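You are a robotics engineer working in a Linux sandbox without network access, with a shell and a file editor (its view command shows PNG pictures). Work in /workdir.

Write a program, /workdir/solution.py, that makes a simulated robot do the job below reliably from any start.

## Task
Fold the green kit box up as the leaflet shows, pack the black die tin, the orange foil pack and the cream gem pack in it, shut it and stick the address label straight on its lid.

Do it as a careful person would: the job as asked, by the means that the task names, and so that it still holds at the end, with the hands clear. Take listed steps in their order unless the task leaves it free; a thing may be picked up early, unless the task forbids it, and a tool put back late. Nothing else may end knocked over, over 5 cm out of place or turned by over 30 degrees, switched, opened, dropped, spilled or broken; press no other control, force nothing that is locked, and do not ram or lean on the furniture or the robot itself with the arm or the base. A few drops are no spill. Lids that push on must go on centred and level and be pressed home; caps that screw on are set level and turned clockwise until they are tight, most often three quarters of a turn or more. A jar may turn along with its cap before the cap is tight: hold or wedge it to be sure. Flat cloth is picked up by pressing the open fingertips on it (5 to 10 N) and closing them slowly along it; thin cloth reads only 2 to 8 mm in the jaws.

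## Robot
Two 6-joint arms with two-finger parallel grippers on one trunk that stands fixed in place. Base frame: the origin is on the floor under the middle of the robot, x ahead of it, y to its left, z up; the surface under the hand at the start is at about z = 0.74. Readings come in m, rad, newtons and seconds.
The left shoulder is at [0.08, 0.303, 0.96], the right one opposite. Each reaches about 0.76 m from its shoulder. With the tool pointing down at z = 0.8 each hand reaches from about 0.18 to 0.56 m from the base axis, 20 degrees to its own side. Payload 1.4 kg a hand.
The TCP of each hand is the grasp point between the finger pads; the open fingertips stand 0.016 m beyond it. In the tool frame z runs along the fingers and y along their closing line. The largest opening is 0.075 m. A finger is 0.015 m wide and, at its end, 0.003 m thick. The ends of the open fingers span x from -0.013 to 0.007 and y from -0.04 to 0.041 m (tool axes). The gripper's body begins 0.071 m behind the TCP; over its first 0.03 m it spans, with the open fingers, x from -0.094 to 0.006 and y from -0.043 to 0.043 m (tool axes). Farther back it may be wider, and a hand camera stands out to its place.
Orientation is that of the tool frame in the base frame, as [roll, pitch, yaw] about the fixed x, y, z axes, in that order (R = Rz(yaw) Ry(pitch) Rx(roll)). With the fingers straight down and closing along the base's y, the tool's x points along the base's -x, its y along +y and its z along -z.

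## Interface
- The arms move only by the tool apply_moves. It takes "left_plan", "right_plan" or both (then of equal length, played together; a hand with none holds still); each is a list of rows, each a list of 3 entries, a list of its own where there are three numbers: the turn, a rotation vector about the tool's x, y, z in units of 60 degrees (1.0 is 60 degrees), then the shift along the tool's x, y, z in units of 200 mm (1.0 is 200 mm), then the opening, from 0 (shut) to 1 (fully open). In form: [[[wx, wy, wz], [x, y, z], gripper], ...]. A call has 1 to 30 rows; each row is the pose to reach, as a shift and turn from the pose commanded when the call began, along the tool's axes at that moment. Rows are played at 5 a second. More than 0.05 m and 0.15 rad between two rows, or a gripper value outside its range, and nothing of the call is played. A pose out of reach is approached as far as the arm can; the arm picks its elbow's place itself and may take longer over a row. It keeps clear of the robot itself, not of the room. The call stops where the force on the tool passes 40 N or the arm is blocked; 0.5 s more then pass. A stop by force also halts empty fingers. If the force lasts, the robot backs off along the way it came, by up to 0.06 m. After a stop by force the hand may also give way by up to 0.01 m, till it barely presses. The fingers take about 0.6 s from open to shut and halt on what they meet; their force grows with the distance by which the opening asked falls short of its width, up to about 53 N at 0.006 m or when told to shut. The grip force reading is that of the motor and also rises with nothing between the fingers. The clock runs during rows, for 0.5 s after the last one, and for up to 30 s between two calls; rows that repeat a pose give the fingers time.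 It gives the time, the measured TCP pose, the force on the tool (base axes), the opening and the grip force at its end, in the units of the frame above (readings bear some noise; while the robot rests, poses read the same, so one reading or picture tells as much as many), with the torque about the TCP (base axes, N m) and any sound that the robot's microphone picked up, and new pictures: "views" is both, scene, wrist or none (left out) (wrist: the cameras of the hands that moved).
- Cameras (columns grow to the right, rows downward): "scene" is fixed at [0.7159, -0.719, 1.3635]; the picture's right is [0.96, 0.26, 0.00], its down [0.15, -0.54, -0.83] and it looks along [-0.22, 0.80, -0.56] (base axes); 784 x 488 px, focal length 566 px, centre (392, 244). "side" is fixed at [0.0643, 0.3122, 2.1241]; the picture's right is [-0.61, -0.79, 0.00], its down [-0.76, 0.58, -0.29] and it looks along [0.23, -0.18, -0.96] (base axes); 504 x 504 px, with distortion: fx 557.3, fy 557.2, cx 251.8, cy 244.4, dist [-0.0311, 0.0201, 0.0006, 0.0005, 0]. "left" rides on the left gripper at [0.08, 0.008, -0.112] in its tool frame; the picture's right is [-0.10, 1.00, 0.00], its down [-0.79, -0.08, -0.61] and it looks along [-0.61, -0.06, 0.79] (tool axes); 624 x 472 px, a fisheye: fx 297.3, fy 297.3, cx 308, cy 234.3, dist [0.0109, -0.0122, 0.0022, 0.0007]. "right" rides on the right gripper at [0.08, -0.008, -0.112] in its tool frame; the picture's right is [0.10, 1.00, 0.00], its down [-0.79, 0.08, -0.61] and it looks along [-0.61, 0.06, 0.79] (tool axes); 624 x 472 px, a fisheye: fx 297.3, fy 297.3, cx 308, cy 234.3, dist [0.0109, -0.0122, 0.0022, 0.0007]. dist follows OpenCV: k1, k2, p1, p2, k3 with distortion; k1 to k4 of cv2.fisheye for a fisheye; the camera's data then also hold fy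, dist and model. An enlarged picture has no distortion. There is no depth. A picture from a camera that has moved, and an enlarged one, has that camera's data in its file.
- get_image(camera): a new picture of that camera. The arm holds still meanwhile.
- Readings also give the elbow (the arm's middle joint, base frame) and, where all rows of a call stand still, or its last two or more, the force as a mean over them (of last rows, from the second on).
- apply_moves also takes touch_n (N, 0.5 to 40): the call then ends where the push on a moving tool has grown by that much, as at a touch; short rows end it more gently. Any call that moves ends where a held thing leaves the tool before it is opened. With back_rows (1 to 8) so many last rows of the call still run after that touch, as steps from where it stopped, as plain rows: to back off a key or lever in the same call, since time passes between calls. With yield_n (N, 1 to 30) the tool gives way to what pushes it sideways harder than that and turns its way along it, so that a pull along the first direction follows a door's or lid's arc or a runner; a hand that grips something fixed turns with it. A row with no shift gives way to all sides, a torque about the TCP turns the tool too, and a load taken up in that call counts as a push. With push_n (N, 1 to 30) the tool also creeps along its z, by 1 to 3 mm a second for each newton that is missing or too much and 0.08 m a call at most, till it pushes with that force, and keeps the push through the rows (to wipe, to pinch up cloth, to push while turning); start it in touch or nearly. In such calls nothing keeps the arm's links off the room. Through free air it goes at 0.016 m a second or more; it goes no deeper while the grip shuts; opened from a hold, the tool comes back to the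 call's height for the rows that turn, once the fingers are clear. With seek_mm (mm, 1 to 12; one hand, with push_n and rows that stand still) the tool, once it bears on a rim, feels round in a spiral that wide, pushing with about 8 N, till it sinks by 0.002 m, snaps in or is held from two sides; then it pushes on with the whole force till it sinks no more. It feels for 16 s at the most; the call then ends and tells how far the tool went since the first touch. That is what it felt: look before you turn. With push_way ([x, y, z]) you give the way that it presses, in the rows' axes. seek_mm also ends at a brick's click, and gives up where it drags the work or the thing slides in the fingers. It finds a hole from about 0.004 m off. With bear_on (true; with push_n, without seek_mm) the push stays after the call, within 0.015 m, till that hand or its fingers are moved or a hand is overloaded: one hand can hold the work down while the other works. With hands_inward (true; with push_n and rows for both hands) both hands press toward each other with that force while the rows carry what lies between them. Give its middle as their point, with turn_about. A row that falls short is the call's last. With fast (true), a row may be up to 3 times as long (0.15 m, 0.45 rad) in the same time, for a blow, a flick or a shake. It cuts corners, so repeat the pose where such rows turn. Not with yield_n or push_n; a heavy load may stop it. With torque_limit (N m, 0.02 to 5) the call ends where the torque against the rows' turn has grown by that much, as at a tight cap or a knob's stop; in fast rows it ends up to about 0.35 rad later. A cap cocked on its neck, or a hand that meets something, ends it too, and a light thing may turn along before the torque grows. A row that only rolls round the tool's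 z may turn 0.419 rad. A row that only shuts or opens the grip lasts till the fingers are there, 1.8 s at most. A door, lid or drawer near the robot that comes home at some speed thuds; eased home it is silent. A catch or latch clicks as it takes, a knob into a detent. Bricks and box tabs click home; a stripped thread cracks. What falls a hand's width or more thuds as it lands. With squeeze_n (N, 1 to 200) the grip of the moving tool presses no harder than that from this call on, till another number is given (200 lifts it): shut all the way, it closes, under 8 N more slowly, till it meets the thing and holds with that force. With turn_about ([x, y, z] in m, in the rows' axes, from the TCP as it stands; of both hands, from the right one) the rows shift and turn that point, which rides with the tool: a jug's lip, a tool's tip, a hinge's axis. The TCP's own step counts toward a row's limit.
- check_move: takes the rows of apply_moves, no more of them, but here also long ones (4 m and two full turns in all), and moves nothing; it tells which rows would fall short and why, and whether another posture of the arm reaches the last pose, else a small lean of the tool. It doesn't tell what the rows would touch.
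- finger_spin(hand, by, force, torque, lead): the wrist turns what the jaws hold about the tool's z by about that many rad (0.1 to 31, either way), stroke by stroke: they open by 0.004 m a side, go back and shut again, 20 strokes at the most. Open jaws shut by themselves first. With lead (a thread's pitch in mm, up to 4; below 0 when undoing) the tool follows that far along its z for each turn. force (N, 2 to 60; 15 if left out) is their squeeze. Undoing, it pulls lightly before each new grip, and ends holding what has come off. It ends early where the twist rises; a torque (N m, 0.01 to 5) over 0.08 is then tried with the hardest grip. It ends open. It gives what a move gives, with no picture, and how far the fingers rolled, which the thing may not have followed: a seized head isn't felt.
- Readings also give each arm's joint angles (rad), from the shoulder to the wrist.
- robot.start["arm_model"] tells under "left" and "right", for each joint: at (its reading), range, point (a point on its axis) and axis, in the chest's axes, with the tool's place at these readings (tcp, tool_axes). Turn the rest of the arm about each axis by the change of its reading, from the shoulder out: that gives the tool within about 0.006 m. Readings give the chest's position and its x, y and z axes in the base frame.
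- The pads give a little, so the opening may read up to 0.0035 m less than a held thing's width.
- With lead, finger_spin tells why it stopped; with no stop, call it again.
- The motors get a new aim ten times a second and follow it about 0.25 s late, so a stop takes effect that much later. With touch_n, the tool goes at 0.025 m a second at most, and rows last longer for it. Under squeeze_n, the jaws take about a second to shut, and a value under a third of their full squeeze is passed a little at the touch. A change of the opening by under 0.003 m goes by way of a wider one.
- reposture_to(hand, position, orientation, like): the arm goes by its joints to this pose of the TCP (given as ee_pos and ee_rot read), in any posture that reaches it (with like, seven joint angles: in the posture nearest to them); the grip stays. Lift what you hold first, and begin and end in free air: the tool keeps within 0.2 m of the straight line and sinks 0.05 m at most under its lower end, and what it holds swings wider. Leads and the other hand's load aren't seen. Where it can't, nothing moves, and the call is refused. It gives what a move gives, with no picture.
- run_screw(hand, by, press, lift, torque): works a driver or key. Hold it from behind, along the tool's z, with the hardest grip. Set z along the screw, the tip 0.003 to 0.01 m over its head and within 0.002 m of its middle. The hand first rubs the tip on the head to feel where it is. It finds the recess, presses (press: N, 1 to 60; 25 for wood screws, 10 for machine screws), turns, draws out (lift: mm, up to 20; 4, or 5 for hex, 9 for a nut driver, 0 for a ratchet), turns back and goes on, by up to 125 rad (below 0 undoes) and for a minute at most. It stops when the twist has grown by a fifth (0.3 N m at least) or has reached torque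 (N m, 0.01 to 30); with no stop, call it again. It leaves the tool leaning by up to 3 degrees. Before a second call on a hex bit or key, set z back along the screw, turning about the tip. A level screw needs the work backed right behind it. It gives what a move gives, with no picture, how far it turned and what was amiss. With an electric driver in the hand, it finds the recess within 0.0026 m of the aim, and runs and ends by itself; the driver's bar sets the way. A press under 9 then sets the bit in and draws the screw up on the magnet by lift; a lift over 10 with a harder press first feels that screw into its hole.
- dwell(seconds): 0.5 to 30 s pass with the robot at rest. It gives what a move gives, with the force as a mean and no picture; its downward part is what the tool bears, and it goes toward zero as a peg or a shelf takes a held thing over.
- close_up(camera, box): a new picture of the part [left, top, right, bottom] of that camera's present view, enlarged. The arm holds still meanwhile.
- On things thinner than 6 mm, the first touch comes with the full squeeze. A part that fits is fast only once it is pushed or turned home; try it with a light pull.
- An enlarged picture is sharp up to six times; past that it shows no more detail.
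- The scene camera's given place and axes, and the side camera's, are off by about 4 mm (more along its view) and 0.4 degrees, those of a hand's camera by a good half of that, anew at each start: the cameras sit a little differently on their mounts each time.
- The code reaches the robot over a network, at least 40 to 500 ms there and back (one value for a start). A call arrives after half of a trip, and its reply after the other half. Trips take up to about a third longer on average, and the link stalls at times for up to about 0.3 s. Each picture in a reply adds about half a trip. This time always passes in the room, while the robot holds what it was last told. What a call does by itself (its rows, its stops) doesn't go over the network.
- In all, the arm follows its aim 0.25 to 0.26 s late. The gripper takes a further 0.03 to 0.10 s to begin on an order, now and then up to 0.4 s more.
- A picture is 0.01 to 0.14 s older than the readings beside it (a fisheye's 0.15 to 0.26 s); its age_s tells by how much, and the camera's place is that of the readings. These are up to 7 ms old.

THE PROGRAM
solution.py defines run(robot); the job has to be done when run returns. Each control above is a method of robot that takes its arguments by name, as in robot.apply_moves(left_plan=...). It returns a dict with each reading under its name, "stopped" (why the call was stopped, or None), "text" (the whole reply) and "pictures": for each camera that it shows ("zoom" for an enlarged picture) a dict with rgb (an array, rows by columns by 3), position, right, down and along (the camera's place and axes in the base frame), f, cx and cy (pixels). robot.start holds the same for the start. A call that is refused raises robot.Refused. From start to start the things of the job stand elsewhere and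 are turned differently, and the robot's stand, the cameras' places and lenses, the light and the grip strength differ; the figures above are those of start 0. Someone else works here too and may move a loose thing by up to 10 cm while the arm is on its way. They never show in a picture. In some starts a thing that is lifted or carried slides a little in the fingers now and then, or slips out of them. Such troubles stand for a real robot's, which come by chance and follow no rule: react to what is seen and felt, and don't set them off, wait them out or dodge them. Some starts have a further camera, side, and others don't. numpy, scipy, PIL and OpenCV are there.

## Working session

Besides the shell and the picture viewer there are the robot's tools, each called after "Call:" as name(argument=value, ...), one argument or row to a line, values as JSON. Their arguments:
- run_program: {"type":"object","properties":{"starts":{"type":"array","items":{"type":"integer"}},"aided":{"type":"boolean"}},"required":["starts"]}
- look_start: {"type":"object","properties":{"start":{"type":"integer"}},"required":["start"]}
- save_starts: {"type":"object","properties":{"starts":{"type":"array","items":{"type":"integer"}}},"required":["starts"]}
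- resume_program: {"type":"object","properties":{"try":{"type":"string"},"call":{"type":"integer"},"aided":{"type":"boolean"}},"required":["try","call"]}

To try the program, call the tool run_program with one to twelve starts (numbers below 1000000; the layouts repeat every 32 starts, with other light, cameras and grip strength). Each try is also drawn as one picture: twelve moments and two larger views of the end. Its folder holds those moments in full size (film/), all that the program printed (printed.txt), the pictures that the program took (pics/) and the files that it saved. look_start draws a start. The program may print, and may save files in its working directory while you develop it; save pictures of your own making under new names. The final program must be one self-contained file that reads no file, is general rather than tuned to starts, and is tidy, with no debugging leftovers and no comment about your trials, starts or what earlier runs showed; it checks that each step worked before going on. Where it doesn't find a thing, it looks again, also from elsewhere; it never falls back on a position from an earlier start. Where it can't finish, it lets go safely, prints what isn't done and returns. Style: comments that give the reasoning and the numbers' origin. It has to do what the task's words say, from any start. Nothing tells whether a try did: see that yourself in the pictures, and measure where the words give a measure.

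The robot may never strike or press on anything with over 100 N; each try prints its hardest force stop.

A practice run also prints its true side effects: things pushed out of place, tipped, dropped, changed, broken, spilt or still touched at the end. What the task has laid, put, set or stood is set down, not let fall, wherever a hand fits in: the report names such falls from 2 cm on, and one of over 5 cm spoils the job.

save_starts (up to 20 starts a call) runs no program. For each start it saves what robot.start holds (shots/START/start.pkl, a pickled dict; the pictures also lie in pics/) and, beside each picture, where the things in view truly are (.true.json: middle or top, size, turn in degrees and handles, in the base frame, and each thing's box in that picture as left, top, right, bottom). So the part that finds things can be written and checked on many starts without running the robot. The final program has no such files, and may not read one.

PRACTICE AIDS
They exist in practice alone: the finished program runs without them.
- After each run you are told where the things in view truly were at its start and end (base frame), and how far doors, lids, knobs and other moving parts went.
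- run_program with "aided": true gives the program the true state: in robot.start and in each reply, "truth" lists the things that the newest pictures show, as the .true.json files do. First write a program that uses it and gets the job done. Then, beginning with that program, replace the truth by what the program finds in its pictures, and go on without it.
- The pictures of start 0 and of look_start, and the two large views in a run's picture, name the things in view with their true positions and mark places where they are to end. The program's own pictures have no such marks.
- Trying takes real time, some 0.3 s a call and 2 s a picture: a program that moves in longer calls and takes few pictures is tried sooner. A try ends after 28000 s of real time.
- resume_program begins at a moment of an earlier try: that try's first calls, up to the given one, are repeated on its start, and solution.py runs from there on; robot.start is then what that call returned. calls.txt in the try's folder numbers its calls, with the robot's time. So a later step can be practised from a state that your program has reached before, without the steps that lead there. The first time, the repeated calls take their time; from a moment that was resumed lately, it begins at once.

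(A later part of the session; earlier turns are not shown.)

```bash
cd /workdir; cat src/4_job.py
```

```text
# ---------------------------------------------------------------------------- the job

# A crease keeps about 0.6 of what it is bent beyond 10 degrees, so a panel that is to stand
# upright is folded over to 150 or so. It resists with about 1.8 N mm for each mm of its length.
CREASE = 1.8
NEAR = -Y  # toward the robot, in the box's frame
WORK = flat_pose(400, 0, -90)  # about where the box is worked
HEART = np.array([0, 60, 0])  # the middle of the smallest circle round the blank
CELL = 4  # of the map of the table
TRUNK = 110  # the front of the robot's trunk
FEEDER = np.array([120, 118, 75])
LYING = np.array([0, 0, 1, 1, 1, 0])  # the ways in which a thing on the table can move


def aim(frame, place, lean=(0, 0), camera=NEAR, width=0, point=TIP, force=(0, 0, 0)):
    """The goal that puts a point of the tool at a place in a frame.

    The fingers point down, but the wrist leans toward the frame's x and y by the two angles
    of lean. The hand's camera is on the given side, and the jaws close across that way.
    """
    camera, lean = unit(camera), np.r_[lean, 0]
    across = np.cross(Z, camera)
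    turn = (frame[:3, :3] @ rotation(-camera * (lean @ across)) @ rotation(across * (lean @ camera))
            @ np.array([camera, -across, -Z]).T)
    return Goal(pose(turn, carry(frame, place) - turn @ point), width, frame[:3, :3] @ force, point)


def fingertip(camera, way, width, x=0):
    """The end of that finger which lies on the given side."""
    return x, -np.sign(np.cross(Z, camera) @ way) * (width / 2 + 1), TIP[2]


def resistance(angle, span, lever):
    """The force that bends a crease of this length, at a lever; it is elastic up to 10 degrees."""
    return CREASE * span / lever * np.clip(angle / 10, 0, 1)


class Station:
    """The arms and the box, with the moves and looks that all steps use."""

    def __init__(self, robot):
        self.rig, self.box = Rig(robot), kit_box()
        self.left, self.right = self.rig.arms
        self.angles = self.box.angles
        self.label = address_label()

    def go(self, paths, **options):
        self.rig.go(paths, **options)

    def arm(self, side):
        return self.right if side > 0 else self.left

    def at(self, *arguments, **named):
        return aim(self.box.place, *arguments, **named)

    def panel(self, name, angles):
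        """Where a panel lies in the box's frame at the given crease angles."""
        return self.box.folded(angles)[name]

    @staticmethod
    def over(goal, height=110):
        """The goal lifted clear of the walls and the feeder, which stand 75 mm high."""
        return goal.but(force=(0, 0, 0)).shifted(Z * max(0, height - carry(goal.tool, TIP)[2]))

    def travel(self, arm, goal, height=110):
        return [self.over(arm.goal, height), self.over(goal, height), goal]

    def aside(self, arm, x=205, y=-35, z=130):
        """Out of the other hand's way, with the box in view."""
        return self.at((arm.side * x, y, z), (arm.side * 10, 0))

    def clears_wall(self, arm, goal):
        centres, radii = arm.balls(goal)
        return (centres[:, 1] + radii).max() < self.wall

    def overlook(self, arm, spot, height=135):
        """A look at a spot of the table, which is to lie between the camera and the fingers.

        For a far spot the hand leans, since an arm near full stretch is unsteady.
        """
        way = np.r_[spot[:2], 0] - arm.foot
        out, lean = unit(way), np.interp(norm(way), (320, 520), (0, 30))
        for far in np.arange(min(norm(way) + 60, 370 + 3 * lean), 200, -15):
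            goal = aim(np.eye(4), arm.foot + out * far + Z * height, -out[:2] * lean, -out)
            if self.clears_wall(arm, goal):
                return goal
            lean = min(30, lean + 5)
        return self.aside(arm)

    def park(self, *arms, **place):
        paths = {}
        for arm in arms:  # the hand turns only once it is out beside the lid
            high, end = self.over(arm.goal), self.aside(arm, **place)
            paths[arm] = [high, high.shifted(0.8 * (carry(end.tool, TIP) - carry(high.tool, TIP))), end]
        self.go(paths, rest=1)
        for arm in arms:
            self.rig.sync(arm)

    def pinch(self, arm, goal, gap=30, height=110, back=35):
        """Slide the open jaws over a panel and shut them on it."""
        wide = goal.but(width=gap)
        self.go({arm: self.travel(arm, wide.backed(back), height) + [wide]})
        self.go({arm: [goal.but(width=0)]}, squeeze_n=200)
        if not 1 < arm.width < 5:  # 3 mm card reads a little over 2
            raise Blocked(f'the {arm.name} jaws did not shut on card')

    def press(self, arm, goal, force, give=0, **options):
        """Press down at a goal. Each mm of error in height would add 3 N, so feel for it first."""
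        self.go({arm: [goal.shifted(Z * 3), goal.but(force=-Z * min(force, 12))]}, step=4, **options)
        felt = carry(arm.tool, goal.point)[2] - carry(goal.tool, goal.point)[2]
        goal = goal.shifted(Z * (np.clip(felt, -6, 6) - give))
        self.go({arm: [goal.but(force=-Z * (force + 12) / 2), goal.but(force=-Z * force)]}, **options)

    def release(self, arm, gap=22, back=45):
        wide = arm.goal.but(width=gap, force=(0, 0, 0))
        self.go({arm: [wide, wide, wide.backed(back)]}, squeeze_n=200)

    def views(self):
        return [self.rig.view(camera) for camera in ('left', 'right', 'scene')]

    def look(self, moved=None):
        """Fit the box to new pictures; moved gives creases that have turned, and about how far."""
        self.track(self.views(), moved or {})

    def rest(self, moved=None):
        self.park(*self.rig.arms)
        self.look(moved)

    def track(self, views, moved):
        self.angles.update(moved)
        # Panels that lie low keep their angles; standing ones get nudged and creep.
        low = {name: frame[2, 2] > cos(25) and abs(frame[2, 3]) < 60
               for name, frame in self.box.folded(self.angles).items()}
        doubts = {name: 10 if name in moved else 0.3 if low[name] else 3 for name in self.angles}
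        # First the place, from the panels that have not moved; then crease by crease outward.
        box, loose = self.box, LYING * (0, 0, 3, 8, 8, 0)
        unknown = [name for name in box.names if name in moved and 'top' not in name]
        steady, before = ~box.riding(unknown), box.place
        share, place = box.fit(views, loose, reaches=(14, 8, 5), only=steady)[0], box.place
        if share < 0.4:  # it has been pushed, or someone has moved it
            box.place = before
            box.search(views, 130, range(-40, 41, 4), 5)
            if box.fit(views, loose, reaches=(14, 8, 5), only=steady)[0] < share:
                box.place = place
        while unknown:
            name = unknown.pop(0)
            choices = [{name: angle} for angle in range(-48 if 'ear' in name else -8, 126, 4)]
            if 'inner' in name:  # a wall's top is too narrow to be found, so it bends along
                choices = [{name: angle, name.replace('inner wall', 'wall top'): max(0, angle - 20) * 9 / 7}
                           for angle in np.r_[0:20:4, 20:96:2]]
            expected = {crease: self.angles[crease] for crease in choices[0]}
            box.scan(views, [expected] + choices, box.riding([name]))
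        return box.fit(views, loose, doubts, (8, 5, 3, 2))

    def until(self, done, step, what, tries=3):
        """Repeat a step till the pictures show that it took."""
        for _ in range(tries):
            if done():
                return
            try:
                step()
            except Blocked:
                self.back_off()
                self.look(dict(self.angles))
        if not done():
            raise Unfinished(what)

    def back_off(self):
        """Let go of any card and draw both hands back the way they point."""
        for arm in self.rig.arms:
            if carry(arm.tool, TIP)[2] < 110:
                self.release(arm, max(arm.width, 22), 40)
        self.park(*self.rig.arms)


class Survey(Station):
    """Measuring the arms, mapping the table and bringing the blank to where it is worked."""

    # Looks at the blank, in WORK and mirrored for the left arm: the fingertips' place, the lean
    # and the camera's side. They span the postures that the folding uses.
    LOOKS = [((200, -60, 200), (10, 0), (0, -1)), ((130, -40, 130), (25, -10), (0, -1)),
             ((150, -20, 130), (50, 0), (0, -1)), ((200, 60, 140), (35, -35), (0, -1)),
             ((120, 0, 150), (20, -25), (0, -1)), ((150, 40, 190), (25, -20), (1, -1)),
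             ((130, 30, 150), (50, -25), (1, 0)), ((130, -40, 150), (35, -10), (1, 0)),
             ((140, 0, 170), (8, 0), (1, 0)), ((180, -80, 170), (0, 10), (0, -1)),
             ((240, -20, 190), (10, -10), (-1, -2))]

    def survey(self):
        for _ in range(3):
            views, scenes = [], []
            for k, ((x, y, z), (out, away), (side, ahead)) in enumerate(self.LOOKS):
                self.go({arm: [aim(WORK, (arm.side * x, y, z), (arm.side * out, away),
                                   (arm.side * side, ahead, 0))] for arm in self.rig.arms}, rest=3)
                for arm in self.rig.arms:
                    self.rig.sync(arm)
                views += [self.rig.view(arm.name) for arm in self.rig.arms]
                if k % 5 == 0:
                    scenes.append(self.rig.view('scene'))
            if self.calibrate(views, scenes):
                self.chart(views)
                return
        raise Unfinished('the blank was not seen well enough to measure the arms')

    def calibrate(self, views, scenes):
        """Find the blank, and the arms' errors that make all pictures of it agree."""
        box = self.box
        box.place = flat_pose(420, 0, 0)
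        box.search(scenes + views[:6], 240, range(0, 360, 6), 6)
        for rough in (True, False):
            blank, sights = box.place, []
            for view in views:
                view.camera, view.doubt = view.placed(view.arm.errors), np.repeat([3, 15], 3)
                if rough:  # an unmeasured hand may be 6 degrees off, too far for a fit of edges
                    box.search([view], 72, range(-9, 10, 3), 4)
                    view.camera, box.place = blank @ inverse(box.place) @ view.camera, blank
                share, count, covariance = box.fit([view], np.zeros(6), reaches=(20, 12, 8, 5, 3, 2, 2))
                if share > 0.6 and count > 80:
                    # The joints' friction leaves about 0.1 degree and 0.4 mm unexplained.
                    spread = covariance[6:, 6:] + np.diag(np.repeat([0.1, 0.4], 3) ** 2)
                    sights.append((view, np.linalg.inv(np.linalg.cholesky(spread))))
                box.place = blank
            if any(sum(view.arm is arm for view, _ in sights) < 7 for arm in self.rig.arms):
                return False
            misfit = self.adjust(sights, blank)
        for view in views:
            view.camera = view.placed(view.arm.errors)
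        for view in scenes:
            view.doubt = np.repeat([0.5, 6], 3)
        self.rig.scene_error = max((box.fit([view], np.zeros(6))[1], k, inverse(view.given) @ view.camera)
                                   for k, view in enumerate(scenes))[2]
        for arm in self.rig.arms:
            arm.goal = Goal(arm.truth(arm.command), arm.goal.width)
        return misfit < 2.5  # more means that the blank did not lie still

    def adjust(self, sights, blank):
        """Least squares for both arms' errors and the blank's place; gives the misfit left."""
        sizes = np.r_[ERROR_SIZES, ERROR_SIZES, 10, 30, 30]

        def unpack(x):
            x = x * sizes
            errors = dict(zip(self.rig.arms, x[:-3].reshape(2, -1)))
            return errors, twist(np.r_[0, 0, x[-3:], 0], blank[:3, 3])

        def misses(x):
            errors, moved = unpack(x)
            result = []
            for view, scale in sights:
                seen, told = moved @ view.camera, view.placed(errors[view.arm])
                result.append(scale @ np.r_[rotation_vector(seen[:3, :3] @ told[:3, :3].T),
                                            seen[:3, 3] - told[:3, 3]])
            return np.array(result)

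        x, weights = np.zeros(len(sizes)), np.ones(len(sights))
        for stage in range(6):
            miss = misses(x)
            if stage < 3:
                slopes = np.stack([(misses(x + step) - miss) / 0.01 for step in np.eye(len(x)) * 0.01], -1)
            if stage > 1:
                weights = 1 / (1 + (miss ** 2).mean(1) / 4)
            weighted = slopes * weights[:, None, None]
            x -= np.linalg.solve(np.einsum('vij,vik->jk', weighted, slopes) + np.eye(len(x)),
                                 np.einsum('vij,vi->j', weighted, miss) + x)
        errors, moved = unpack(x)
        for arm in self.rig.arms:
            arm.errors = errors[arm]
        self.box.place = moved @ blank
        return np.percentile(np.sqrt((misses(x) ** 2).mean(1)), 80)

    def chart(self, views):
        """Map how far each spot of the table is from anything on it, and find the loose things."""
        ground = grid(np.arange(0, 860, CELL), np.arange(-680, 860, CELL))
        seen = bare = light = wood = 0
        for view in views:
            colours, sees = view.colours(ground), view.sees(ground)
            plain = sees & is_wood(colours)
            seen, bare = seen + sees, bare + (plain | sees & is_card(colours))
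            wood, light = wood + plain, light + plain * colours[..., 1]
        # A tall thing hides other spots from each side, so a spot is free if a third see it so.
        taken = cv2.medianBlur((bare < 0.35 * seen).astype(np.uint8), 5)
        taken[:230 // CELL] = 0  # beyond the table's near edge there is only the robot's trunk
        taken[:TRUNK // CELL] = 1
        inside, outside = (cv2.distanceTransform(part, cv2.DIST_L2, 3) for part in (taken, 1 - taken))
        self.room = (outside - inside) * CELL
        # The room's wall stands at the table's left end.
        strip = slice(340 // CELL, 560 // CELL)
        self.wall = ground[0, wood[strip].sum(0) > 0.3 * seen[strip].sum(0), 1].max()
        # The floor is wooden too, but darker: the table's near edge is a step in brightness
        # that runs across at least 200 mm of the middle.
        light = np.where(wood > 3, light / np.maximum(wood, 1), np.nan)[:, abs(ground[0, :, 1]) < 400]
        darker, valid = light[:-8] < 0.85 * light[8:], np.isfinite(light[:-8] + light[8:])
        rows = np.flatnonzero((darker.sum(1) > 0.6 * valid.sum(1)) & (darker.sum(1) > 200 / CELL))
        rows = rows[rows < 420 / CELL]
        self.near_edge = rows.max() * CELL + 8 if len(rows) else 0
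        self.label.place = flat_pose(450, -380, -90, FEEDER[2])
        self.label.search([view for view in views if view.arm is self.right], 200, range(-88, 90, 4), 4)
        self.feeder = self.label.place

    def clearance(self, points):
        cells = np.clip((points[..., :2] + (0, 680)) / CELL + 0.5, 0, np.array(self.room.shape) - 1)
        return self.room[cells[..., 0].astype(int), cells[..., 1].astype(int)]

    def crowding(self, places, yaw):
        """By how much the blank, at each of these places, lacks 10 mm of room all round."""
        rim = carry(flat_pose(0, 0, yaw), np.c_[self.box.rim[::2, 1:3], 0 * self.box.rim[::2, 0]])
        return np.maximum(0, 10 - self.clearance(places[:, None] + rim).min(1))

    def feeder_gap(self, points):
        """How far points are from the feeder, whose middle is 38 mm beyond the label's."""
        return norm(np.maximum(0, abs(carry(inverse(self.feeder), points)[..., :2] - (0, 38)) - FEEDER[:2] / 2))

    def workplace(self):
        """Where the blank is best folded: in reach, with room for the hands at both its ends."""
        places = grid(np.arange(365, 421, 5), np.arange(-120, 121, 5)).reshape(-1, 3)
        # A finger stands 15 mm beyond the left end, beside the low board. At the right end the
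        # whole hand has to pass the feeder.
        left = places[:, None] + carry(flat_pose(0, 0, -90), [(-245, y, 0) for y in (-20, 0, 20)])
        right = places[:, None] + carry(flat_pose(0, 0, -90), [(245, y, 0) for y in (-20, 20, 60)])
        gaps = self.feeder_gap(right)
        cost = (self.crowding(places, -90) + 2 * np.maximum(0, 22 - self.clearance(left).min(1))
                + 2 * np.maximum(0, 55 - gaps.min(1)) + 0.2 * np.maximum(0, 105 - gaps.min(1))
                + 2 * np.maximum(0, self.near_edge + 78 - places[:, 0])
                + 1.5 * np.maximum(0, 375 - places[:, 0])
                + ((places[:, 0] - 388) / 15) ** 2 + ((places[:, 1] + 10) / 40) ** 2)
        return places[cost.argmin()]

    def place_blank(self):
        """Turn the blank's lid away from the robot, at each stage where there is most room."""
        self.target = self.workplace()
        places = grid(np.arange(330, 531, 10), np.arange(-160, 161, 10)).reshape(-1, 3)
        for attempt in range(24):
            here, yaw = self.box.place[:3, 3], yaw_of(self.box.place)
            turn, goal = wrap(-90 - yaw), self.target
            if abs(turn) < 3 and abs(goal - here)[:2].max() < 6:
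                return
            if abs(turn) > 25:
                cost = sum(self.crowding(places, yaw + ahead)
                           for ahead in np.linspace(0, np.clip(turn, -45, 45), 5))
                goal = places[(cost + 0.1 * norm(places - here) + 0.1 * norm(places - goal)).argmin()]
                if norm(goal - here) > 35 and attempt < 14:  # first make room for the turn
                    turn = 0
            shift = (goal - here) * min(1, 50 / max(norm(goal - here), 1))
            # The tips slip on the card about as much as the card does on the table.
            self.drag(np.clip(2 * turn, -60, 60), 1.9 * shift)
            self.find_blank(yaw + np.clip(turn, -30, 30), here + shift)
        raise Unfinished('the blank could not be turned to face the robot')

    def drag(self, turn, shift):
        """Press two fingertips on the flat blank and slide them."""
        middle = pose(WORK[:3, :3], carry(self.box.place, Y * 10))
        shift = WORK[:3, :3].T @ shift
        lean = np.interp(middle[0, 3], (330, 430), (10, -12))  # keeps the cameras off the trunk

        def spot(arm, part):
            return rotation(Z * turn * (part - 0.5)) @ X * arm.side * 115 + shift * part

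        def at(arm, part, z, down=0, pull=0):
            way = unit(spot(arm, part + 0.01) - spot(arm, part))
            return aim(middle, spot(arm, part) + Z * z, (arm.side * 20, lean), force=way * pull - Z * down)

        arms = self.rig.arms
        self.go({arm: self.travel(arm, at(arm, 0, 14), 60) for arm in arms})
        self.go({arm: [at(arm, 0, 3), at(arm, 0, 2, 8)] for arm in arms}, step=6)
        self.go({arm: [at(arm, part, 2, 8, 5) for part in np.linspace(0, 1, 7)]
                 + [at(arm, 1, 3, 3), at(arm, 1, 25)] for arm in arms}, step=15)
        self.go({arm: [aim(WORK, (arm.side * 150, -20, 150), (arm.side * 10, 0))] for arm in arms}, rest=1)

    def find_blank(self, yaw, place):
        views = [self.rig.view(arm.name) for arm in self.rig.arms]
        self.box.place = flat_pose(*place[:2], yaw)
        self.box.search(views, 160, range(-44, 45, 4), 5)
        self.track(views, {})
```

```bash
cd /workdir; cat src/5_fold.py
```

```text
GRIP_Y = {1: -12, -1: -16}  # where each side wall is taken, clear of the other hand and the lid


class Folding(Survey):
    """From the flat blank to an open tray with both side walls locked."""

    def prise(self, arm, hinge, out, length, camera, to, pitch=0, squeeze=12, down=24):
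        """Lift a flat panel's edge off the table, where no fingertip gets under it.

        One fingertip stands on the crease, the other grips the free edge, and the hand rolls.
        """
        def at(roll, gap, width, z=0, force=0, shift=0):
            lean = out * (np.degrees(3 / gap) - roll) + camera * pitch
            return self.at(hinge + out * (length - gap + shift) + Z * (3 + z), lean[:2], camera, width,
                           fingertip(camera, -out, gap, min(pitch, 6)), -Z * force)

        def pressing(width, force):  # both fingertips share the force
            goal = at(0, gap, width, 0, force, 3)
            return goal.but(point=goal.point * (1, 0, 1))

        gap = min(JAWS, length + 7)
        self.go({arm: self.travel(arm, at(0, gap, gap, 14, shift=3))})
        self.go({arm: [at(0, gap, gap, shift=3), pressing(gap, down / 2), pressing(gap, down)]}, step=7)
        self.go({arm: [pressing(length - 8, down)]}, squeeze_n=squeeze)
        gap = arm.width
        self.go({arm: [at(roll, gap, length - 8, 0, down) for roll in np.linspace(0, to, int(to / 6) + 2)]})
        self.go({arm: [at(to, gap, JAWS, 0, 5), at(to, gap, JAWS, 10), at(to / 2, gap, JAWS, 70)]},
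                squeeze_n=200)

    def hold_down(self, arm, x, y):
        """Press on the floor, whose friction on the table then keeps the blank in place."""
        def at(z, force=0):
            return self.at((x, y, z), (arm.side * 21, 0), force=-Z * force)

        self.go({arm: self.travel(arm, at(16))})
        self.go({arm: [at(4), at(3, 12), at(2, 25)]}, step=6)

    def fold_over(self, arm, hinge, out, length, span, camera, start, to, leans, wedge=0, firm=0, dwell=0):
        """Get a fingertip under a prised panel and push it along its arc, far past upright.

        Leans gives the hand's lean at 0, 60 and 120 degrees.
        """
        reach = length - 15

        def at(angle, radius, z=0, extra=0, inward=0, push=1):
            along, ahead = out * cos(angle) + Z * sin(angle), Z * cos(angle) - out * sin(angle)
            behind = np.interp(angle, (0, 40, 90), (0, 4, 8))  # where the finger's side bears
            lean = [np.interp(angle, (0, 60, 120), part) for part in zip(*leans)]
            force = ahead * (push * resistance(angle - start * (start > 50), span, radius) + extra)
            return self.at(hinge + along * radius - ahead * behind + Z * (1.5 + z), lean, camera,
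                           force=force - along * inward)

        if start > 50:  # it already stands
            first = start - 20
            self.go({arm: self.travel(arm, at(first, reach))})
        else:
            first, z = 0, 2 if wedge else 1
            self.go({arm: self.travel(arm, at(0, length + 8, 15))})
            self.go({arm: [at(0, length + 6, z), at(0, length - 8, z, inward=wedge)]}, step=6)
        self.go({arm: [at(angle, np.interp(angle, (10, 55), (length - 9, reach)),
                          inward=np.interp(angle, (25, 50), (wedge, 0)))
                       for angle in np.linspace(first, to - firm, 12)[1:]]})
        if firm:
            self.go({arm: [at(to, reach, extra=firm)]}, step=4)
        self.rig.wait(dwell)  # a crease that is held bent for some seconds keeps more
        self.go({arm: [at(angle, reach, push=0) for angle in np.linspace(to - 15, 65, 4)]
                 + [at(65, reach, 55, push=0)]})

    def fold_till(self, name, least, fold, to):
        """Fold a panel over again and again, further each time, till it rests at that angle."""
        def step():
            nonlocal to
            fold(to)
            if self.angles[name] > least - 20:
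                to += np.clip(least - self.angles[name], 0, 10)

        self.until(lambda: self.angles[name] > least, step, f'the {name} does not stand', 5)

    def prise_sides(self):
        """While all else is flat and out of the way, lift the edges that are needed later."""
        for side in (1, -1):
            arm, out = self.arm(side), side * X
            wall, ear = sided(side, 'inner wall'), sided(side, 'back ear')

            def lift_wall():
                self.prise(arm, out * 174.1, out, 67.1, NEAR, 42)
                self.rest({wall: 14})

            def lift_ear():
                self.prise(arm, out * 95 + Y * 90, out, 57.4, NEAR, 36, pitch=25)
                self.rest({ear: 12})

            self.until(lambda: self.angles[wall] > 11, lift_wall, f'the {wall} is not lifted')
            self.until(lambda: self.angles[ear] > 8, lift_ear, f'the {ear} is not lifted')

    def raise_front_wall(self):
        arm, hinge = self.left, np.array([-40, -61.5, 0])

        def lift():
            self.prise(arm, hinge, NEAR, 69.4, -X, 36 if self.angles['front wall'] > 3 else 24, 10, 14, 21)
            self.rest({'front wall': 8})

        def fold(to):
            self.until(lambda: self.angles['front wall'] > 7, lift, 'the front wall is not lifted', 5)
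            self.hold_down(self.right, 55, 30)
            # From 134 degrees on its ears meet the table and bend back, which takes 10 N more.
            self.fold_over(arm, hinge, NEAR, 69.4, 190, -X, self.angles['front wall'], to,
                           ((-15, -5), (-20, -15), (-25, -15)), wedge=4, firm=10, dwell=6)
            self.park(self.right)
            self.park(self.left, y=55)  # from its usual place a hand sees this wall edge-on
            self.look({'front wall': 87, 'left front ear': -20, 'right front ear': -20})

        # If it leaned out further, its ears would stand too high for the side walls to roll over.
        self.fold_till('front wall', 84, fold, 159)

    def turn_in_ears(self):
        """An ear under 84 degrees hangs over its side wall and keeps that from coming up."""
        for turn_in, name, sides, to in ((self.turn_front_ear, 'front ear', (-1, 1), 156),
                                         (self.turn_back_ear, 'back ear', (1, -1), 162)):
            for side in sides:
                self.fold_till(sided(side, name), 84, lambda angle: turn_in(side, angle), to)

    def turn_front_ear(self, side, to):
        """The wall is soft from its folding, so the other hand holds it upright."""
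        arm, holder = self.arm(side), self.arm(-side)
        upright = min(self.angles['front wall'], 89)
        slope, wall = upright - 90, self.panel('front wall', {'front wall': upright})
        start = self.angles[sided(side, 'front ear')]

        def at(angle, push=1, clear=0):
            along, ahead = side * X * cos(angle) + Z * sin(angle), Z * cos(angle) - side * X * sin(angle)
            behind = clear + np.interp(angle, (0, 60, 90, 160), (20, 14, 5, 8))
            return self.at(carry(wall, (side * 95, -103.5, 1.5) + along * 43 - ahead * behind),
                           (side * np.interp(angle, (0, 90), (10, 22)), slope),
                           force=wall[:3, :3] @ ahead * push * resistance(angle - start, 63, 43))

        self.pinch(holder, self.at(carry(wall, (-side * 62, -103.5, 1.5)), (-side * 30, slope), -side * X))
        self.go({arm: self.travel(arm, at(start, 0, 8))})
        self.go({arm: [at(angle) for angle in np.linspace(start, to, 14)]})
        self.go({arm: [at(angle, 0) for angle in np.linspace(to - 15, 70, 4)] + [at(70, 0, 110)]})
        self.release(holder)
        self.rest({sided(side, 'front ear'): 87})

    def turn_back_ear(self, side, to):
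        """Done before the back wall goes up: the standing ears are then its handles."""
        ear = sided(side, 'back ear')
        self.hold_down(self.arm(-side), -side * 42, 28)
        self.fold_over(self.arm(side), side * X * 95 + Y * 90, side * X, 57.4, 63, NEAR, self.angles[ear], to,
                       [(side * lean, 0) for lean in (42, 35, 25)], dwell=3)
        self.rest({ear: 87})

    def raise_back_wall(self):
        """Turn the wall by its ears, with the hand turning as the wall does.

        Past 45 degrees of lean a hand's camera meets the front wall, so the hands take turns.
        The left one keeps its hold, since this crease cannot be folded over.
        """
        def at(arm, angle, lag, ear=90, ahead=0, down=0):
            wall, up = self.panel('back wall', {'back wall': angle}), 28 if arm is self.right else 32
            spot = carry(wall, (arm.side * (95 + up * cos(ear)), 94, 1.5 + up * sin(ear)))
            return self.at(spot, (0, max(-45, lag - angle)),
                           force=unit(np.cross(X, spot - Y * 61.5)) * ahead - Z * down)

        def take(arm, most, height):
            angle, ear = self.angles['back wall'], self.angles[sided(arm.side, 'back ear')]
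            lag = next((lag for lag in np.arange(most, most - 24, -2)
                        if arm.reaches(at(arm, angle, lag), at(arm, angle, lag).backed(35))), most - 24)
            self.pinch(arm, at(arm, angle, lag, (ear + 90) / 2), 38, height)
            return lag

        def turn(arm, lag, start, to):
            # The pads alone would slip round, so a push along the arc does part of the turning.
            self.go({arm: [at(arm, angle, lag, 90, 2, np.interp(angle, (50, 85), (1, 7)))
                           for angle in np.linspace(start, to, 8)]})

        if self.angles['back wall'] < 30:
            self.hold_down(self.left, -30, -20)
            turn(self.right, take(self.right, self.angles['back wall'] + 6, 110), self.angles['back wall'], 45)
            self.park(self.left)
            self.look({'back wall': 42, 'left back ear': 80})
        for _ in range(4):
            lag = take(self.left, 43, 140)
            if self.right.goal.force.any():
                self.release(self.right, back=60)
                self.go({self.right: [self.at((140, -10, 120), (10, -35)), self.at((220, -30, 110), (10, -20))]})
            start, to = self.angles['back wall'], 88
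            for _ in range(3):
                turn(self.left, lag, start, to)
                self.angles['left back ear'] = 90
                self.look({'back wall': 88})
                if 85.5 < self.angles['back wall'] < 90.5:
                    return
                start, to = to, to + 88 - self.angles['back wall']
                if abs(to - 88) > 10:
                    break
            # Let go, the wall keeps about half of its angle, and a new hold turns it further.
            self.release(self.left, back=60)
            self.rest({'back wall': 0.55 * self.angles['back wall']})
        raise Unfinished('the back wall does not come upright')

    def hold_front(self, arm, down=10, x=45, up=46, lean=44):
        """Pinch the front wall, set it upright and press the box on the table."""
        def at(angle, force=0):
            spot = carry(self.panel('front wall', {'front wall': angle}), (arm.side * x, -61.5 - up, 1.5))
            return self.at(spot, (arm.side * lean, angle - 90), arm.side * X, force=-Z * force)

        self.pinch(arm, at(self.angles['front wall']))
        self.go({arm: [at(90, down / 2), at(90, down)]})
        self.look({'front wall': 90})

    def on_inner_wall(self, side, angles, far, lean, force, outside=None, pitch=24, y=None):
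        """The inner fingertip pushes the inner wall; the outer one, if at all, stands at that x."""
        wall = self.panel(sided(side, 'inner wall'), side_wall(side, *angles))
        spot = carry(wall, (side * (174.1 + far), GRIP_Y[side] if y is None else y, -1.2))
        width = min(JAWS, (outside - side * spot[0]) / cos(lean)) if outside else 0
        return self.at(spot, (side * lean, -pitch), NEAR, width, fingertip(NEAR, -side * X, width, 6), wall[:3, 2] * force)

    def lift_wall(self, side, lean=32):
        """Stand a side wall up: the shut fingers' back carries its prised edge, then goes behind it."""
        arm, bent = self.arm(side), self.angles[sided(side, 'inner wall')]

        def edge(angles, depth, lean, inward=0, force=0, shift=0, pitch=10):
            wall = self.panel(sided(side, 'inner wall'), side_wall(side, *angles))
            spot = carry(wall, (side * 241.2, GRIP_Y[side], 0)) + shift
            contact = (0, fingertip(NEAR, -side * X, 0)[1] * (2.5 + depth / 7), TIP[2] - depth)
            return self.at(spot, (side * lean, -pitch), NEAR, 0, contact, wall[:3, 2] * force - side * X * inward)

        outer, top = (self.angles[sided(side, name)] for name in ('outer wall', 'wall top'))
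        start, press = (outer, top, bent), np.interp(lean, (12, 32), (4.5, 3))
        depth = min(20, (67 * sin(outer + top + bent) + 76 * sin(outer) - 3) / cos(lean))
        self.go({arm: self.travel(arm, edge(start, depth, lean, shift=side * X * 9 + Z * 8))})
        self.go({arm: [edge(start, depth, lean, shift=side * X * 7), edge(start, depth, lean, press)]}, step=6)
        self.go({arm: [edge((max(outer, a), 3, bent + more), max(depth, deep), lean + (32 - lean) * part, press * hard, 1.5,
                            pitch=10 + 8 * part)
                       for a, more, deep, part, hard in ((5, 3, 0, 0, 1), (13, 5, 15, 0.2, 0.9),
                                                         (24, 5, 20, 0.6, 0.6), (36, 5, 24, 1, 0.3))]
                 + [self.on_inner_wall(side, (a, 3, bent + 5), far, lean, 2)
                    for a, far, lean in ((52, 46, 32), (65, 42, 32), (78, 42, 30), (90, 42, 30))]})
        self.look(side_wall(side, 88, 4, bent + 4))

    def roll_wall(self, side):
        """Roll the inner wall over the ears, till the double wall lies between the open jaws."""
        self.go({self.arm(side): [
            self.on_inner_wall(side, (90, top, inner), far, lean, force, outside, pitch, y)
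            for top, inner, far, lean, force, outside, pitch, y in (
                (8, 32, 43, 30, 2, 108, 27, -8), (10, 50, 44, 30, 3.5, 108, 30, -2),
                (12, 63, 45, 30, 3.5, 107, 33, 4), (14, 76, 48, 25, 3.5, 103, 36, 10),
                (14, 91, 50, 18, 3.5, 101, 36, 12), (14, 106, 52, 10, 3.5, 100.5, 36, 12),
                (14, 121, 54, 3, 3.5, 100.5, 36, 12), (14, 136, 54, 0, 3.5, 100.5, 36, 12))]}, step=10)

    def squeeze_wall(self, side):
        """Shut the jaws low on the double wall and press its tabs home; tells if they clicked.

        Pitched by 36 degrees, the hand bears on the wall's top with its palm. With the jaws over
        10.7 mm apart the tabs stand beside their slots; under 9.4 mm the pads' friction holds all.
        """
        def at(z, width):
            return self.at((side * (99.5 - max(width, 10) / 2), -36, 72 + z), (0, -36), NEAR, width, PALM)

        arm, clicks = self.arm(side), self.rig.clicks
        self.go({arm: [at(11, 26), at(9, 16), at(9, 8), at(9, 8), at(9, 8)]}, squeeze_n=200)
        for width in (10, 9.5, 10.4, 9, 10):
            self.go({arm: [at(7, 16)]}, rest=1)
            self.go({arm: [at(7, width)]}, rest=2)
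            self.press(arm, at(1, width), 27, 1)
            self.go({arm: [arm.goal.but(width=15)]}, rest=2)
            if self.rig.clicks >= clicks + 2:
                self.press(arm, at(0, 15), 27, 1)  # the tabs click a mm or two before they are home
                break
        self.release(arm, 26, 100)
        return self.rig.clicks > clicks

    def lock_wall(self, side, lean=32):
        arm, outer = self.arm(side), sided(side, 'outer wall')
        for _ in range(3):
            self.lift_wall(side, lean)
            if self.angles[outer] > 70:
                break
            self.park(arm)
            self.look(side_wall(side, 5, 0, 15))
        else:
            raise Unfinished(f'the {outer} does not come up')
        self.roll_wall(side)
        if not self.squeeze_wall(side):
            raise Unfinished(f'the tabs of the {outer} do not click home')
        self.park(arm)
        self.angles.update({sided(side, name): 90 for name in ('front ear', 'back ear')},
                           **side_wall(side, 90, 85, 95))

    def lock_right(self):
        self.raise_back_wall()
        # Leaning by 32 degrees the hand needs 100 mm beside the blank, by 12 degrees half that.
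        gap = self.feeder_gap(carry(self.box.place, [(245, y, 0) for y in (-20, 20, 60)])).min()
        self.lock_wall(1, np.interp(gap, (50, 75, 100), (12, 20, 32)))
        self.release(self.left, back=60)
        self.rest({'front wall': 88, 'back wall': 85})

    def lock_left(self):
        self.hold_front(self.right)
        self.lock_wall(-1)
        self.slide_box()

    def slide_box(self):
        """The tray needs less room than the blank: draw it to the middle, by its held front wall."""
        self.look()
        here = self.box.place
        there = flat_pose(self.target[0], np.clip(self.target[1], -30, 15), -90)
        hold = self.right.goal.but(tool=self.right.tool, force=(0, 0, 0))
        self.go({self.right: [hold, hold.but(tool=there @ inverse(here) @ hold.tool)]}, step=15)
        self.box.place = self.right.tool @ inverse(hold.tool) @ here
        self.box.place = flat_pose(*self.box.place[:2, 3], yaw_of(self.box.place))
        self.release(self.right)
        self.rest()
```

```bash
cd /workdir; cat src/6_pack.py src/7_shut.py
```

```text
BOARD = 9  # the height of the board that the goods lie on
HALF_TURN = flat_pose(0, 0, 180)


class Good:
    """One of the goods: its model, and where and how it goes into the box.

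    The jaws close across its width. The hand's bulk is on the side away from its camera, so
    the hand is pitched to clear the side wall; lean tilts it toward the robot, or away, so
    that the thick roots of the fingers pass the back and the front wall.
    """

    def __init__(self, name, size, has_colour, squeeze, spot, pitches, lean):
        self.name, self.size, self.squeeze = name, size, squeeze
        self.spot, self.pitches, self.lean = spot, pitches, lean
        # Rounded edges take about 1.5 mm off its outline.
        self.model, self.seen = slab(size[0] - 1.5, size[1] - 1.5, size[2], has_colour, is_ground), False

    def is_in(self, arm):
        return abs(arm.width + 1 - self.size[1]) < 4  # the pads give about a mm

    def corners(self, place):
        return carry(place, [(*corner, z) for corner in self.model.outlines[0] for z in (0, self.size[2])])


def kit_goods():
    """Side by side they leave room for the fingers, and for the wings and the flap at the walls."""
    return [Good('die tin', (95, 52, 16), is_tin, 50, (25, -16), (16, 34), -6),
            Good('foil pack', (110, 34, 18), is_foil, 30, (18, 38), (16, 34), 17),
            Good('gem pack', (44, 60, 16), is_gem, 30, (-51, -12), (8, 26), -5)]


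class Packing(Folding):
    """Laying the goods on the box's floor, with the left hand."""

    def pack_goods(self):
        self.park(self.right, x=260)
        for good in kit_goods():
            self.pack(good)
        self.rest()

    def pack(self, good):
        self.find_good(good)
        for _ in range(4):
            try:
                self.lay(good, self.pick(good))
            except (Blocked, Dropped):
                self.put_back(good)
            self.find_good(good)
            corners = carry(inverse(self.box.place), good.corners(good.model.place))
            # The wings come down 84 mm from the middle, the flap 55 mm in front of it.
            if (abs(corners - (0, 3, 30)) < (82, 58, 38)).all():
                return
        raise Unfinished(f'the {good.name} is not in the box')

    def put_back(self, good):
        """After a mishap, open the jaws; if they still hold the good, first take it back."""
        arm = self.left
        if good.is_in(arm) and arm.goal.width == 0:
            grasp = good.grasp.but(width=0)
            self.go({arm: self.way_to(grasp.shifted(Z * 15))})
            self.go({arm: [grasp]}, step=5)
        self.go({arm: [arm.goal.but(width=min(JAWS, arm.width + 8))]}, squeeze_n=200)

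    def spot_good(self, good, view, near, radius):
        """Search round a spot; tells if the good's colour, size and edges are there."""
        model, before, fits = good.model, good.model.place, []
        for model.around in (is_dull, is_ground):
            model.place = flat_pose(*near, 0, BOARD / 2)
            score, found = model.search([view], radius, range(0, 180, 6), 3), model.place
            for turn in (0, 90):  # with its shaded sides the gem pack looks nearly square
                model.place = found @ flat_pose(0, 0, turn)
                share, count, _ = model.fit([view], np.array([1, 1, 8, 8, 8, 5]),
                                            reaches=(16, 12, 8, 5, 3, 2), cover=self.box)
                if share + score > 1.15 and share > 0.4 and score > 0.25 and count > 16 and -8 < model.place[2, 3] < 26:
                    fits.append((share + score, model.place, model.around))
        if not fits:
            model.place = before
            return False
        _, place, model.around = max(fits, key=lambda fit: fit[0])
        # One picture tells the height to about 4 mm; what the good lies on tells it better.
        beside = view.colours(carry(place, good.corners(np.eye(4))[None, ::2] * 1.25))[0]
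        height = (place[2, 3] if place[2, 3] > 16 else 0 if is_wood(beside).sum() > 2
                  else 3 if is_card(beside).sum() > 1 else BOARD)
        centre = view.eye + (place[:3, 3] - view.eye) * (view.eye[2] - height) / (view.eye[2] - place[2, 3])
        model.place = flat_pose(*centre[:2], yaw_of(place), height)
        model.fit([view], LYING * 3, reaches=(5, 3, 2), cover=self.box)
        good.seen = True
        return True

    def gate(self):
        """Left of the box, clear of its wing: the hand turns only outside of this pose."""
        return self.at((-240, -10, 110), (-16, 0), -X, None)

    def find_good(self, good):
        """Look where the good was last, then over the left of the table and into the box."""
        arm, box = self.left, self.box.place[:2, 3]
        spots = [(430, 420), (330, 330), (500, 320), (400, 530), box]
        for x, y in [good.model.place[:2, 3]] + spots if good.seen else spots:
            # In the box glare and shade are strong, and change with the angle of view.
            in_box = y - box[1] < 200
            goals = ([self.at((along, -20, 125), (-12, -6), -X) for along in (15, 60, -50)] if in_box
                     else [self.overlook(arm, (x, y))])
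            for goal in goals:
                self.go({arm: self.way_to(goal)}, rest=1)
                views = self.views() if in_box else [self.rig.view('left')]
                if in_box:
                    self.track(views, {})
                if self.spot_good(good, views[0], (x, y), 180):
                    return
        raise Unfinished(f'the {good.name} is nowhere to be seen')

    def way_to(self, goal):
        """The left hand's path to a goal, through the gate if just one end is over the box."""
        path = self.travel(self.left, goal)
        inside = [carry(inverse(self.box.place), end.tool[:3, 3])[0] > -150 for end in path[:2]]
        return path[:1] + [self.gate()] * int(inside[0] != inside[1]) + path[1:]

    def plan_grasp(self, good):
        """The grasp in reach that is most like the hand's pose in the box."""
        least, most = good.pitches
        choices = []
        for place in (good.model.place, good.model.place @ HALF_TURN):
            for pitch in range(least - 8, most + 9, 4):
                for roll in range(-12, 13, 3):
                    grasp = aim(place, (-1, 0, 3 + abs(sin(roll)) * good.size[1] / 6), (-pitch, roll), -X,
                                min(JAWS, good.size[1] + 22), (6, 0, 16))
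                    camera = carry(grasp.tool, (105, 0, -130))  # is to stay 80 mm from the trunk
                    cost = (abs(pitch - least) + 3 * abs(roll) + 3 * max(0, least - pitch, pitch - most)
                            + max(0, TRUNK + 80 - camera[0]))
                    choices.append((cost, grasp))
        for _, grasp in sorted(choices, key=lambda choice: choice[0]):
            bulk = (part[2 * len(FINGER_BALLS):] for part in self.left.balls(grasp))
            # The balls are about 15 mm larger than the parts that they cover.
            if (self.left.reaches(grasp, grasp.shifted(Z * 50)) and self.box.overlap(*bulk) < 15
                    and self.clears_wall(self.left, grasp)):
                return grasp
        raise Unfinished(f'the {good.name} is out of reach')

    def pick(self, good):
        """Take the good up; gives its pose in the tool's frame."""
        arm = self.left
        for _ in range(4):  # it may be moved while the hand is on its way
            grasp, before = self.plan_grasp(good), good.model.place
            self.go({arm: self.way_to(grasp.shifted(Z * 50))}, rest=1)
            if not self.spot_good(good, self.rig.view('left'), before[:2, 3], 120):
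                self.find_good(good)
            elif norm(good.model.place[:2, 3] - before[:2, 3]) < 15:
                break
        grasp = good.grasp = self.plan_grasp(good)
        self.go({arm: [grasp.shifted(Z * 25), grasp]}, step=12)
        self.go({arm: [grasp.but(width=0)]}, squeeze_n=good.squeeze)
        if not good.is_in(arm):
            raise Blocked(f'the jaws missed the {good.name}')
        # The pads square the good to themselves, and centre it between them.
        held = inverse(arm.tool) @ good.model.place
        held = held @ HALF_TURN if held[0, 0] > 0 else held
        pitch = atan(held[2, 0], -held[0, 0])
        return pose(rotation(Y * (180 + pitch)), held[:3, 3] * (1, 0, 1))

    def lay(self, good, held):
        arm, width = self.left, good.size[1]

        def there(z, part=1, x=good.spot[0]):
            # Where the hand cannot be pitched as it needs, the good comes down on one end first.
            pitch = atan(held[2, 0], -held[0, 0])
            tilt = rotation(X * good.lean * part) @ rotation(Y * (pitch - np.clip(pitch, *good.pitches)))
            spot = pose(tilt, (x, good.spot[1] * part - 10 * (1 - part), 0))
            spot[2, 3] = 3 + z - good.corners(spot)[:, 2].min()
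            return Goal(self.box.place @ spot @ inverse(held), 0)

        self.go({arm: [self.over(arm.goal, 40)]}, rest=1, carrying=True)
        held = self.in_hand(good, held)
        self.go({arm: [self.over(arm.goal, 100), there(95, 0, -240), there(90, 0)]}, rest=1, carrying=True)
        held = self.in_hand(good, held)
        self.go({arm: [there(55, 0.5), there(12)]}, carrying=True)
        self.go({arm: [there(1)]}, step=5)
        good.model.place = self.box.place @ flat_pose(*good.spot, 0, 3)
        self.go({arm: [there(1).but(width=width + 5)]}, squeeze_n=200)
        self.go({arm: [goal.but(width=width + 5) for goal in (there(25), there(60, 0.5), there(100, 0))]})

    def in_hand(self, good, held):
        """See whether the good has slid or swung between the pads, which is all that it can do."""
        arm, view = self.left, self.rig.view('left')
        if not good.is_in(arm):
            raise Dropped(good.name)
        good.model.place = arm.tool @ held
        share, count, _ = good.model.fit([view], np.array([0.5, 5, 0.5, 12, 0.5, 2]), reaches=(24, 12, 8, 5, 3, 2))
        return inverse(arm.tool) @ good.model.place if share > 0.65 and count > 12 else held

class Shutting(Packing):
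    """Folding the lid's flap and wings and tucking them in."""

    def prepare_lid(self):
        """The flap is folded only halfway: its spring is to hold the lid shut."""
        self.fold_till('flap', 48, self.fold_flap, 108)
        for side in (-1, 1):
            self.fold_till(sided(side, 'wing'), 85, lambda to: self.fold_wing(side, to), 154)

    def shut_lid(self):
        self.until(lambda: self.angles['lid'] + self.angles['back wall'] > 176 and self.angles['flap'] > 70,
                   self.tuck_lid, 'the lid is not shut')

    def lid_panel(self, name, back, lid, angle=0):
        return self.panel(name, {'back wall': back, 'lid': lid, **({} if name == 'lid' else {name: angle})})

    def fold_flap(self, to):
        """The left hand holds the lid while the right one bends the flap at its top."""
        arm, holder = self.right, self.left

        def held(back, lid, force=0):
            return self.at(carry(self.lid_panel('lid', back, lid), (-68, 188.5, 1.5)), (-70, 90 - back - lid), -X,
                           force=-Z * force)

        def at(angle, clear=3, push=1):
            flap = self.lid_panel('flap', 89, 0, angle)
            return self.at(carry(flap, (15, 298.2, -clear)), (50, -np.interp(angle, (0, 60), (8, 25))), X,
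                           force=flap[:3, 2] * push * resistance(angle, 164, 48))

        right, near = self.box.place[:3, 0], -self.box.place[:3, 1]
        self.pinch(holder, held(self.angles['back wall'], self.angles['lid']), 44, 140, 95)
        self.go({holder: [held(89, 0, 6)]})
        self.go({arm: [self.over(arm.goal, 130), at(0, 20).shifted(right * 120 + near * 60),
                       at(0, 20).shifted(right * 100), at(0, 20)]})
        for part in np.array_split(np.linspace(0, to, 10), 2):
            self.go({arm: [at(angle) for angle in part]})
        self.go({arm: [at(angle, push=0) for angle in np.linspace(to - 15, 50, 4)] + [at(50, 25, 0)]})
        self.go({arm: [arm.goal.shifted(right * 130), self.aside(arm)]})
        self.release(holder, 30, 100)
        self.rest({'flap': 57})

    def fold_wing(self, side, to):
        """Push a wing round, low on the lid, which gives a little; the other hand holds the box."""
        arm, name = self.arm(side), sided(side, 'wing')
        self.hold_front(self.arm(-side), 12, 38, 47, 50)
        back, lid = self.angles['back wall'], self.angles['lid']

        def at(angle, radius=48, clear=3, push=1, give=1):
            stages = (0, 15, 60, 90, 120, 170)
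            wing = self.lid_panel(name, back + give * (np.interp(angle, stages, (back, 90, 90, 88, 84, 84)) - back),
                                  lid + give * np.interp(angle, stages, (0, 4, 3, 0, -2, -4)), angle)
            return self.at(carry(wing, (side * (86.8 + radius), 192.5, -clear)),
                           (side * 55, -np.interp(angle, (20, 90), (10, 45))), side * X,
                           force=wing[:3, 2] * push * resistance(angle, 107, 48))

        self.go({arm: [self.over(arm.goal, 130), self.at((side * 185, -10, 135), (side * 40, 0), side * X),
                       at(0, 95, 18), at(0, 50, 18)]})
        for part in np.array_split(np.linspace(0, to, 14), 4):
            self.go({arm: [at(angle) for angle in part]})
        self.rig.wait(3)
        self.go({arm: [at(angle, push=0, give=0.3) for angle in np.linspace(to - 20, 75, 5)]
                 + [at(75, clear=50, push=0, give=0)]})
        self.release(self.arm(-side))
        self.rest({name: 92})

    def tuck_lid(self, to=110):
        """Lower the lid, and push its flap in behind the front wall on the way.

        The box slides at 3 N, so the left hand's outer fingertip presses on the side wall. Its
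        inner one keeps the lid from springing up, and at last rolls it down.
        """
        arm, holder, back, gap = self.right, self.left, 84.4, 66

        def top(lid, force=20, z=0):
            slope = 180 - back - lid
            rise = 47.7 * sin(slope) / cos(slope) + 1.5 / cos(slope) - 1.9  # of the lid, 48 mm from its crease
            return self.at((along, 26, 72 + z), (-np.degrees(np.arcsin(rise / gap)), -8), NEAR, gap,
                           fingertip(NEAR, -X, gap, 2), -Z * force)

        def on_flap(lid, angle, force=0, clear=3, radius=16, x=30):
            flap = self.lid_panel('flap', back, lid, angle)
            return self.at(carry(flap, (x, 250.2 + radius, -clear)), (52, -15), X, force=flap[:3, 2] * force)

        def face(lid, angle, force=0, clear=3):
            return on_flap(lid, angle, force, clear, 46, -30)

        def edge(angle, force=0, shift=0):
            # A push on a flap that is bent little would only lower the lid, so at first the
            # finger's back pushes its edge toward the lid's crease.
            spot = carry(self.lid_panel('flap', back, 57, angle), (-15, 312, 0))
            return self.at(spot + shift, (52, np.interp(angle, (45, 95), (10, -15))), X, 0,
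                           (0, 5.5 * fingertip(X, Y, 0)[1], -5), unit((-15, 68, 70) - spot) * force)

        rest, along = np.clip(self.angles['flap'], 35, 70), -93
        start = min(self.angles['lid'] + self.angles['back wall'] - back - 3, 55)
        self.go({arm: self.travel(arm, on_flap(start, rest, 0, 20), 240)})
        self.go({arm: [on_flap(start, rest)] + [on_flap(lid, rest, 2.5) for lid in np.linspace(start, 59, 7)[1:]]})
        self.go({holder: self.travel(holder, top(57, 0, 20), 150)})
        for _ in range(3):  # the wall's top is 7 mm wide, and a push in free air would swing the tip off it
            self.go({holder: [top(57, 0, 3), top(57, 0, -2)]}, step=6, rest=1)
            self.go({holder: [top(57, 10), top(57)]})
            off = carry(inverse(self.box.place) @ holder.tool, holder.goal.point) - (along, 26, 72)
            if off[2] > -7:
                break
            self.go({holder: [top(57, 0, 20)]})
            along += 3 if off[0] < -6 else -3
        else:
            raise Blocked('the left hand finds no hold on the side wall')
        self.go({arm: [on_flap(57, rest, 0, 20), edge(rest, 0, (0, -15, 35)), edge(rest, 0, -Y * 15)]})
        self.go({arm: [edge(angle, 2.5 * (angle - rest) / (85 - rest)) for angle in np.linspace(rest, 85, 5)]}, step=15)
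        for part in ([(57, 95, 3.5), (58, to, 5)],
                     [(63, to, 5), (68, to, 5), (72, to - 3, 4.5)]):
            self.go({arm: [face(*state) for state in part], holder: [top(state[0]) for state in part]})
        self.go({arm: [face(70, 100, 0, 20), face(66, 100, 0, 30).shifted(Z * 20), self.aside(arm, 200, -80, 140)]})
        for part in ((80, 88), (94, 98)):
            self.go({holder: [top(lid) for lid in part]})
        self.rig.wait(5)
        self.go({holder: [top(96, 0, 5), top(96, 0, 70)]})
        self.rest({'lid': 96, 'flap': 84})
```

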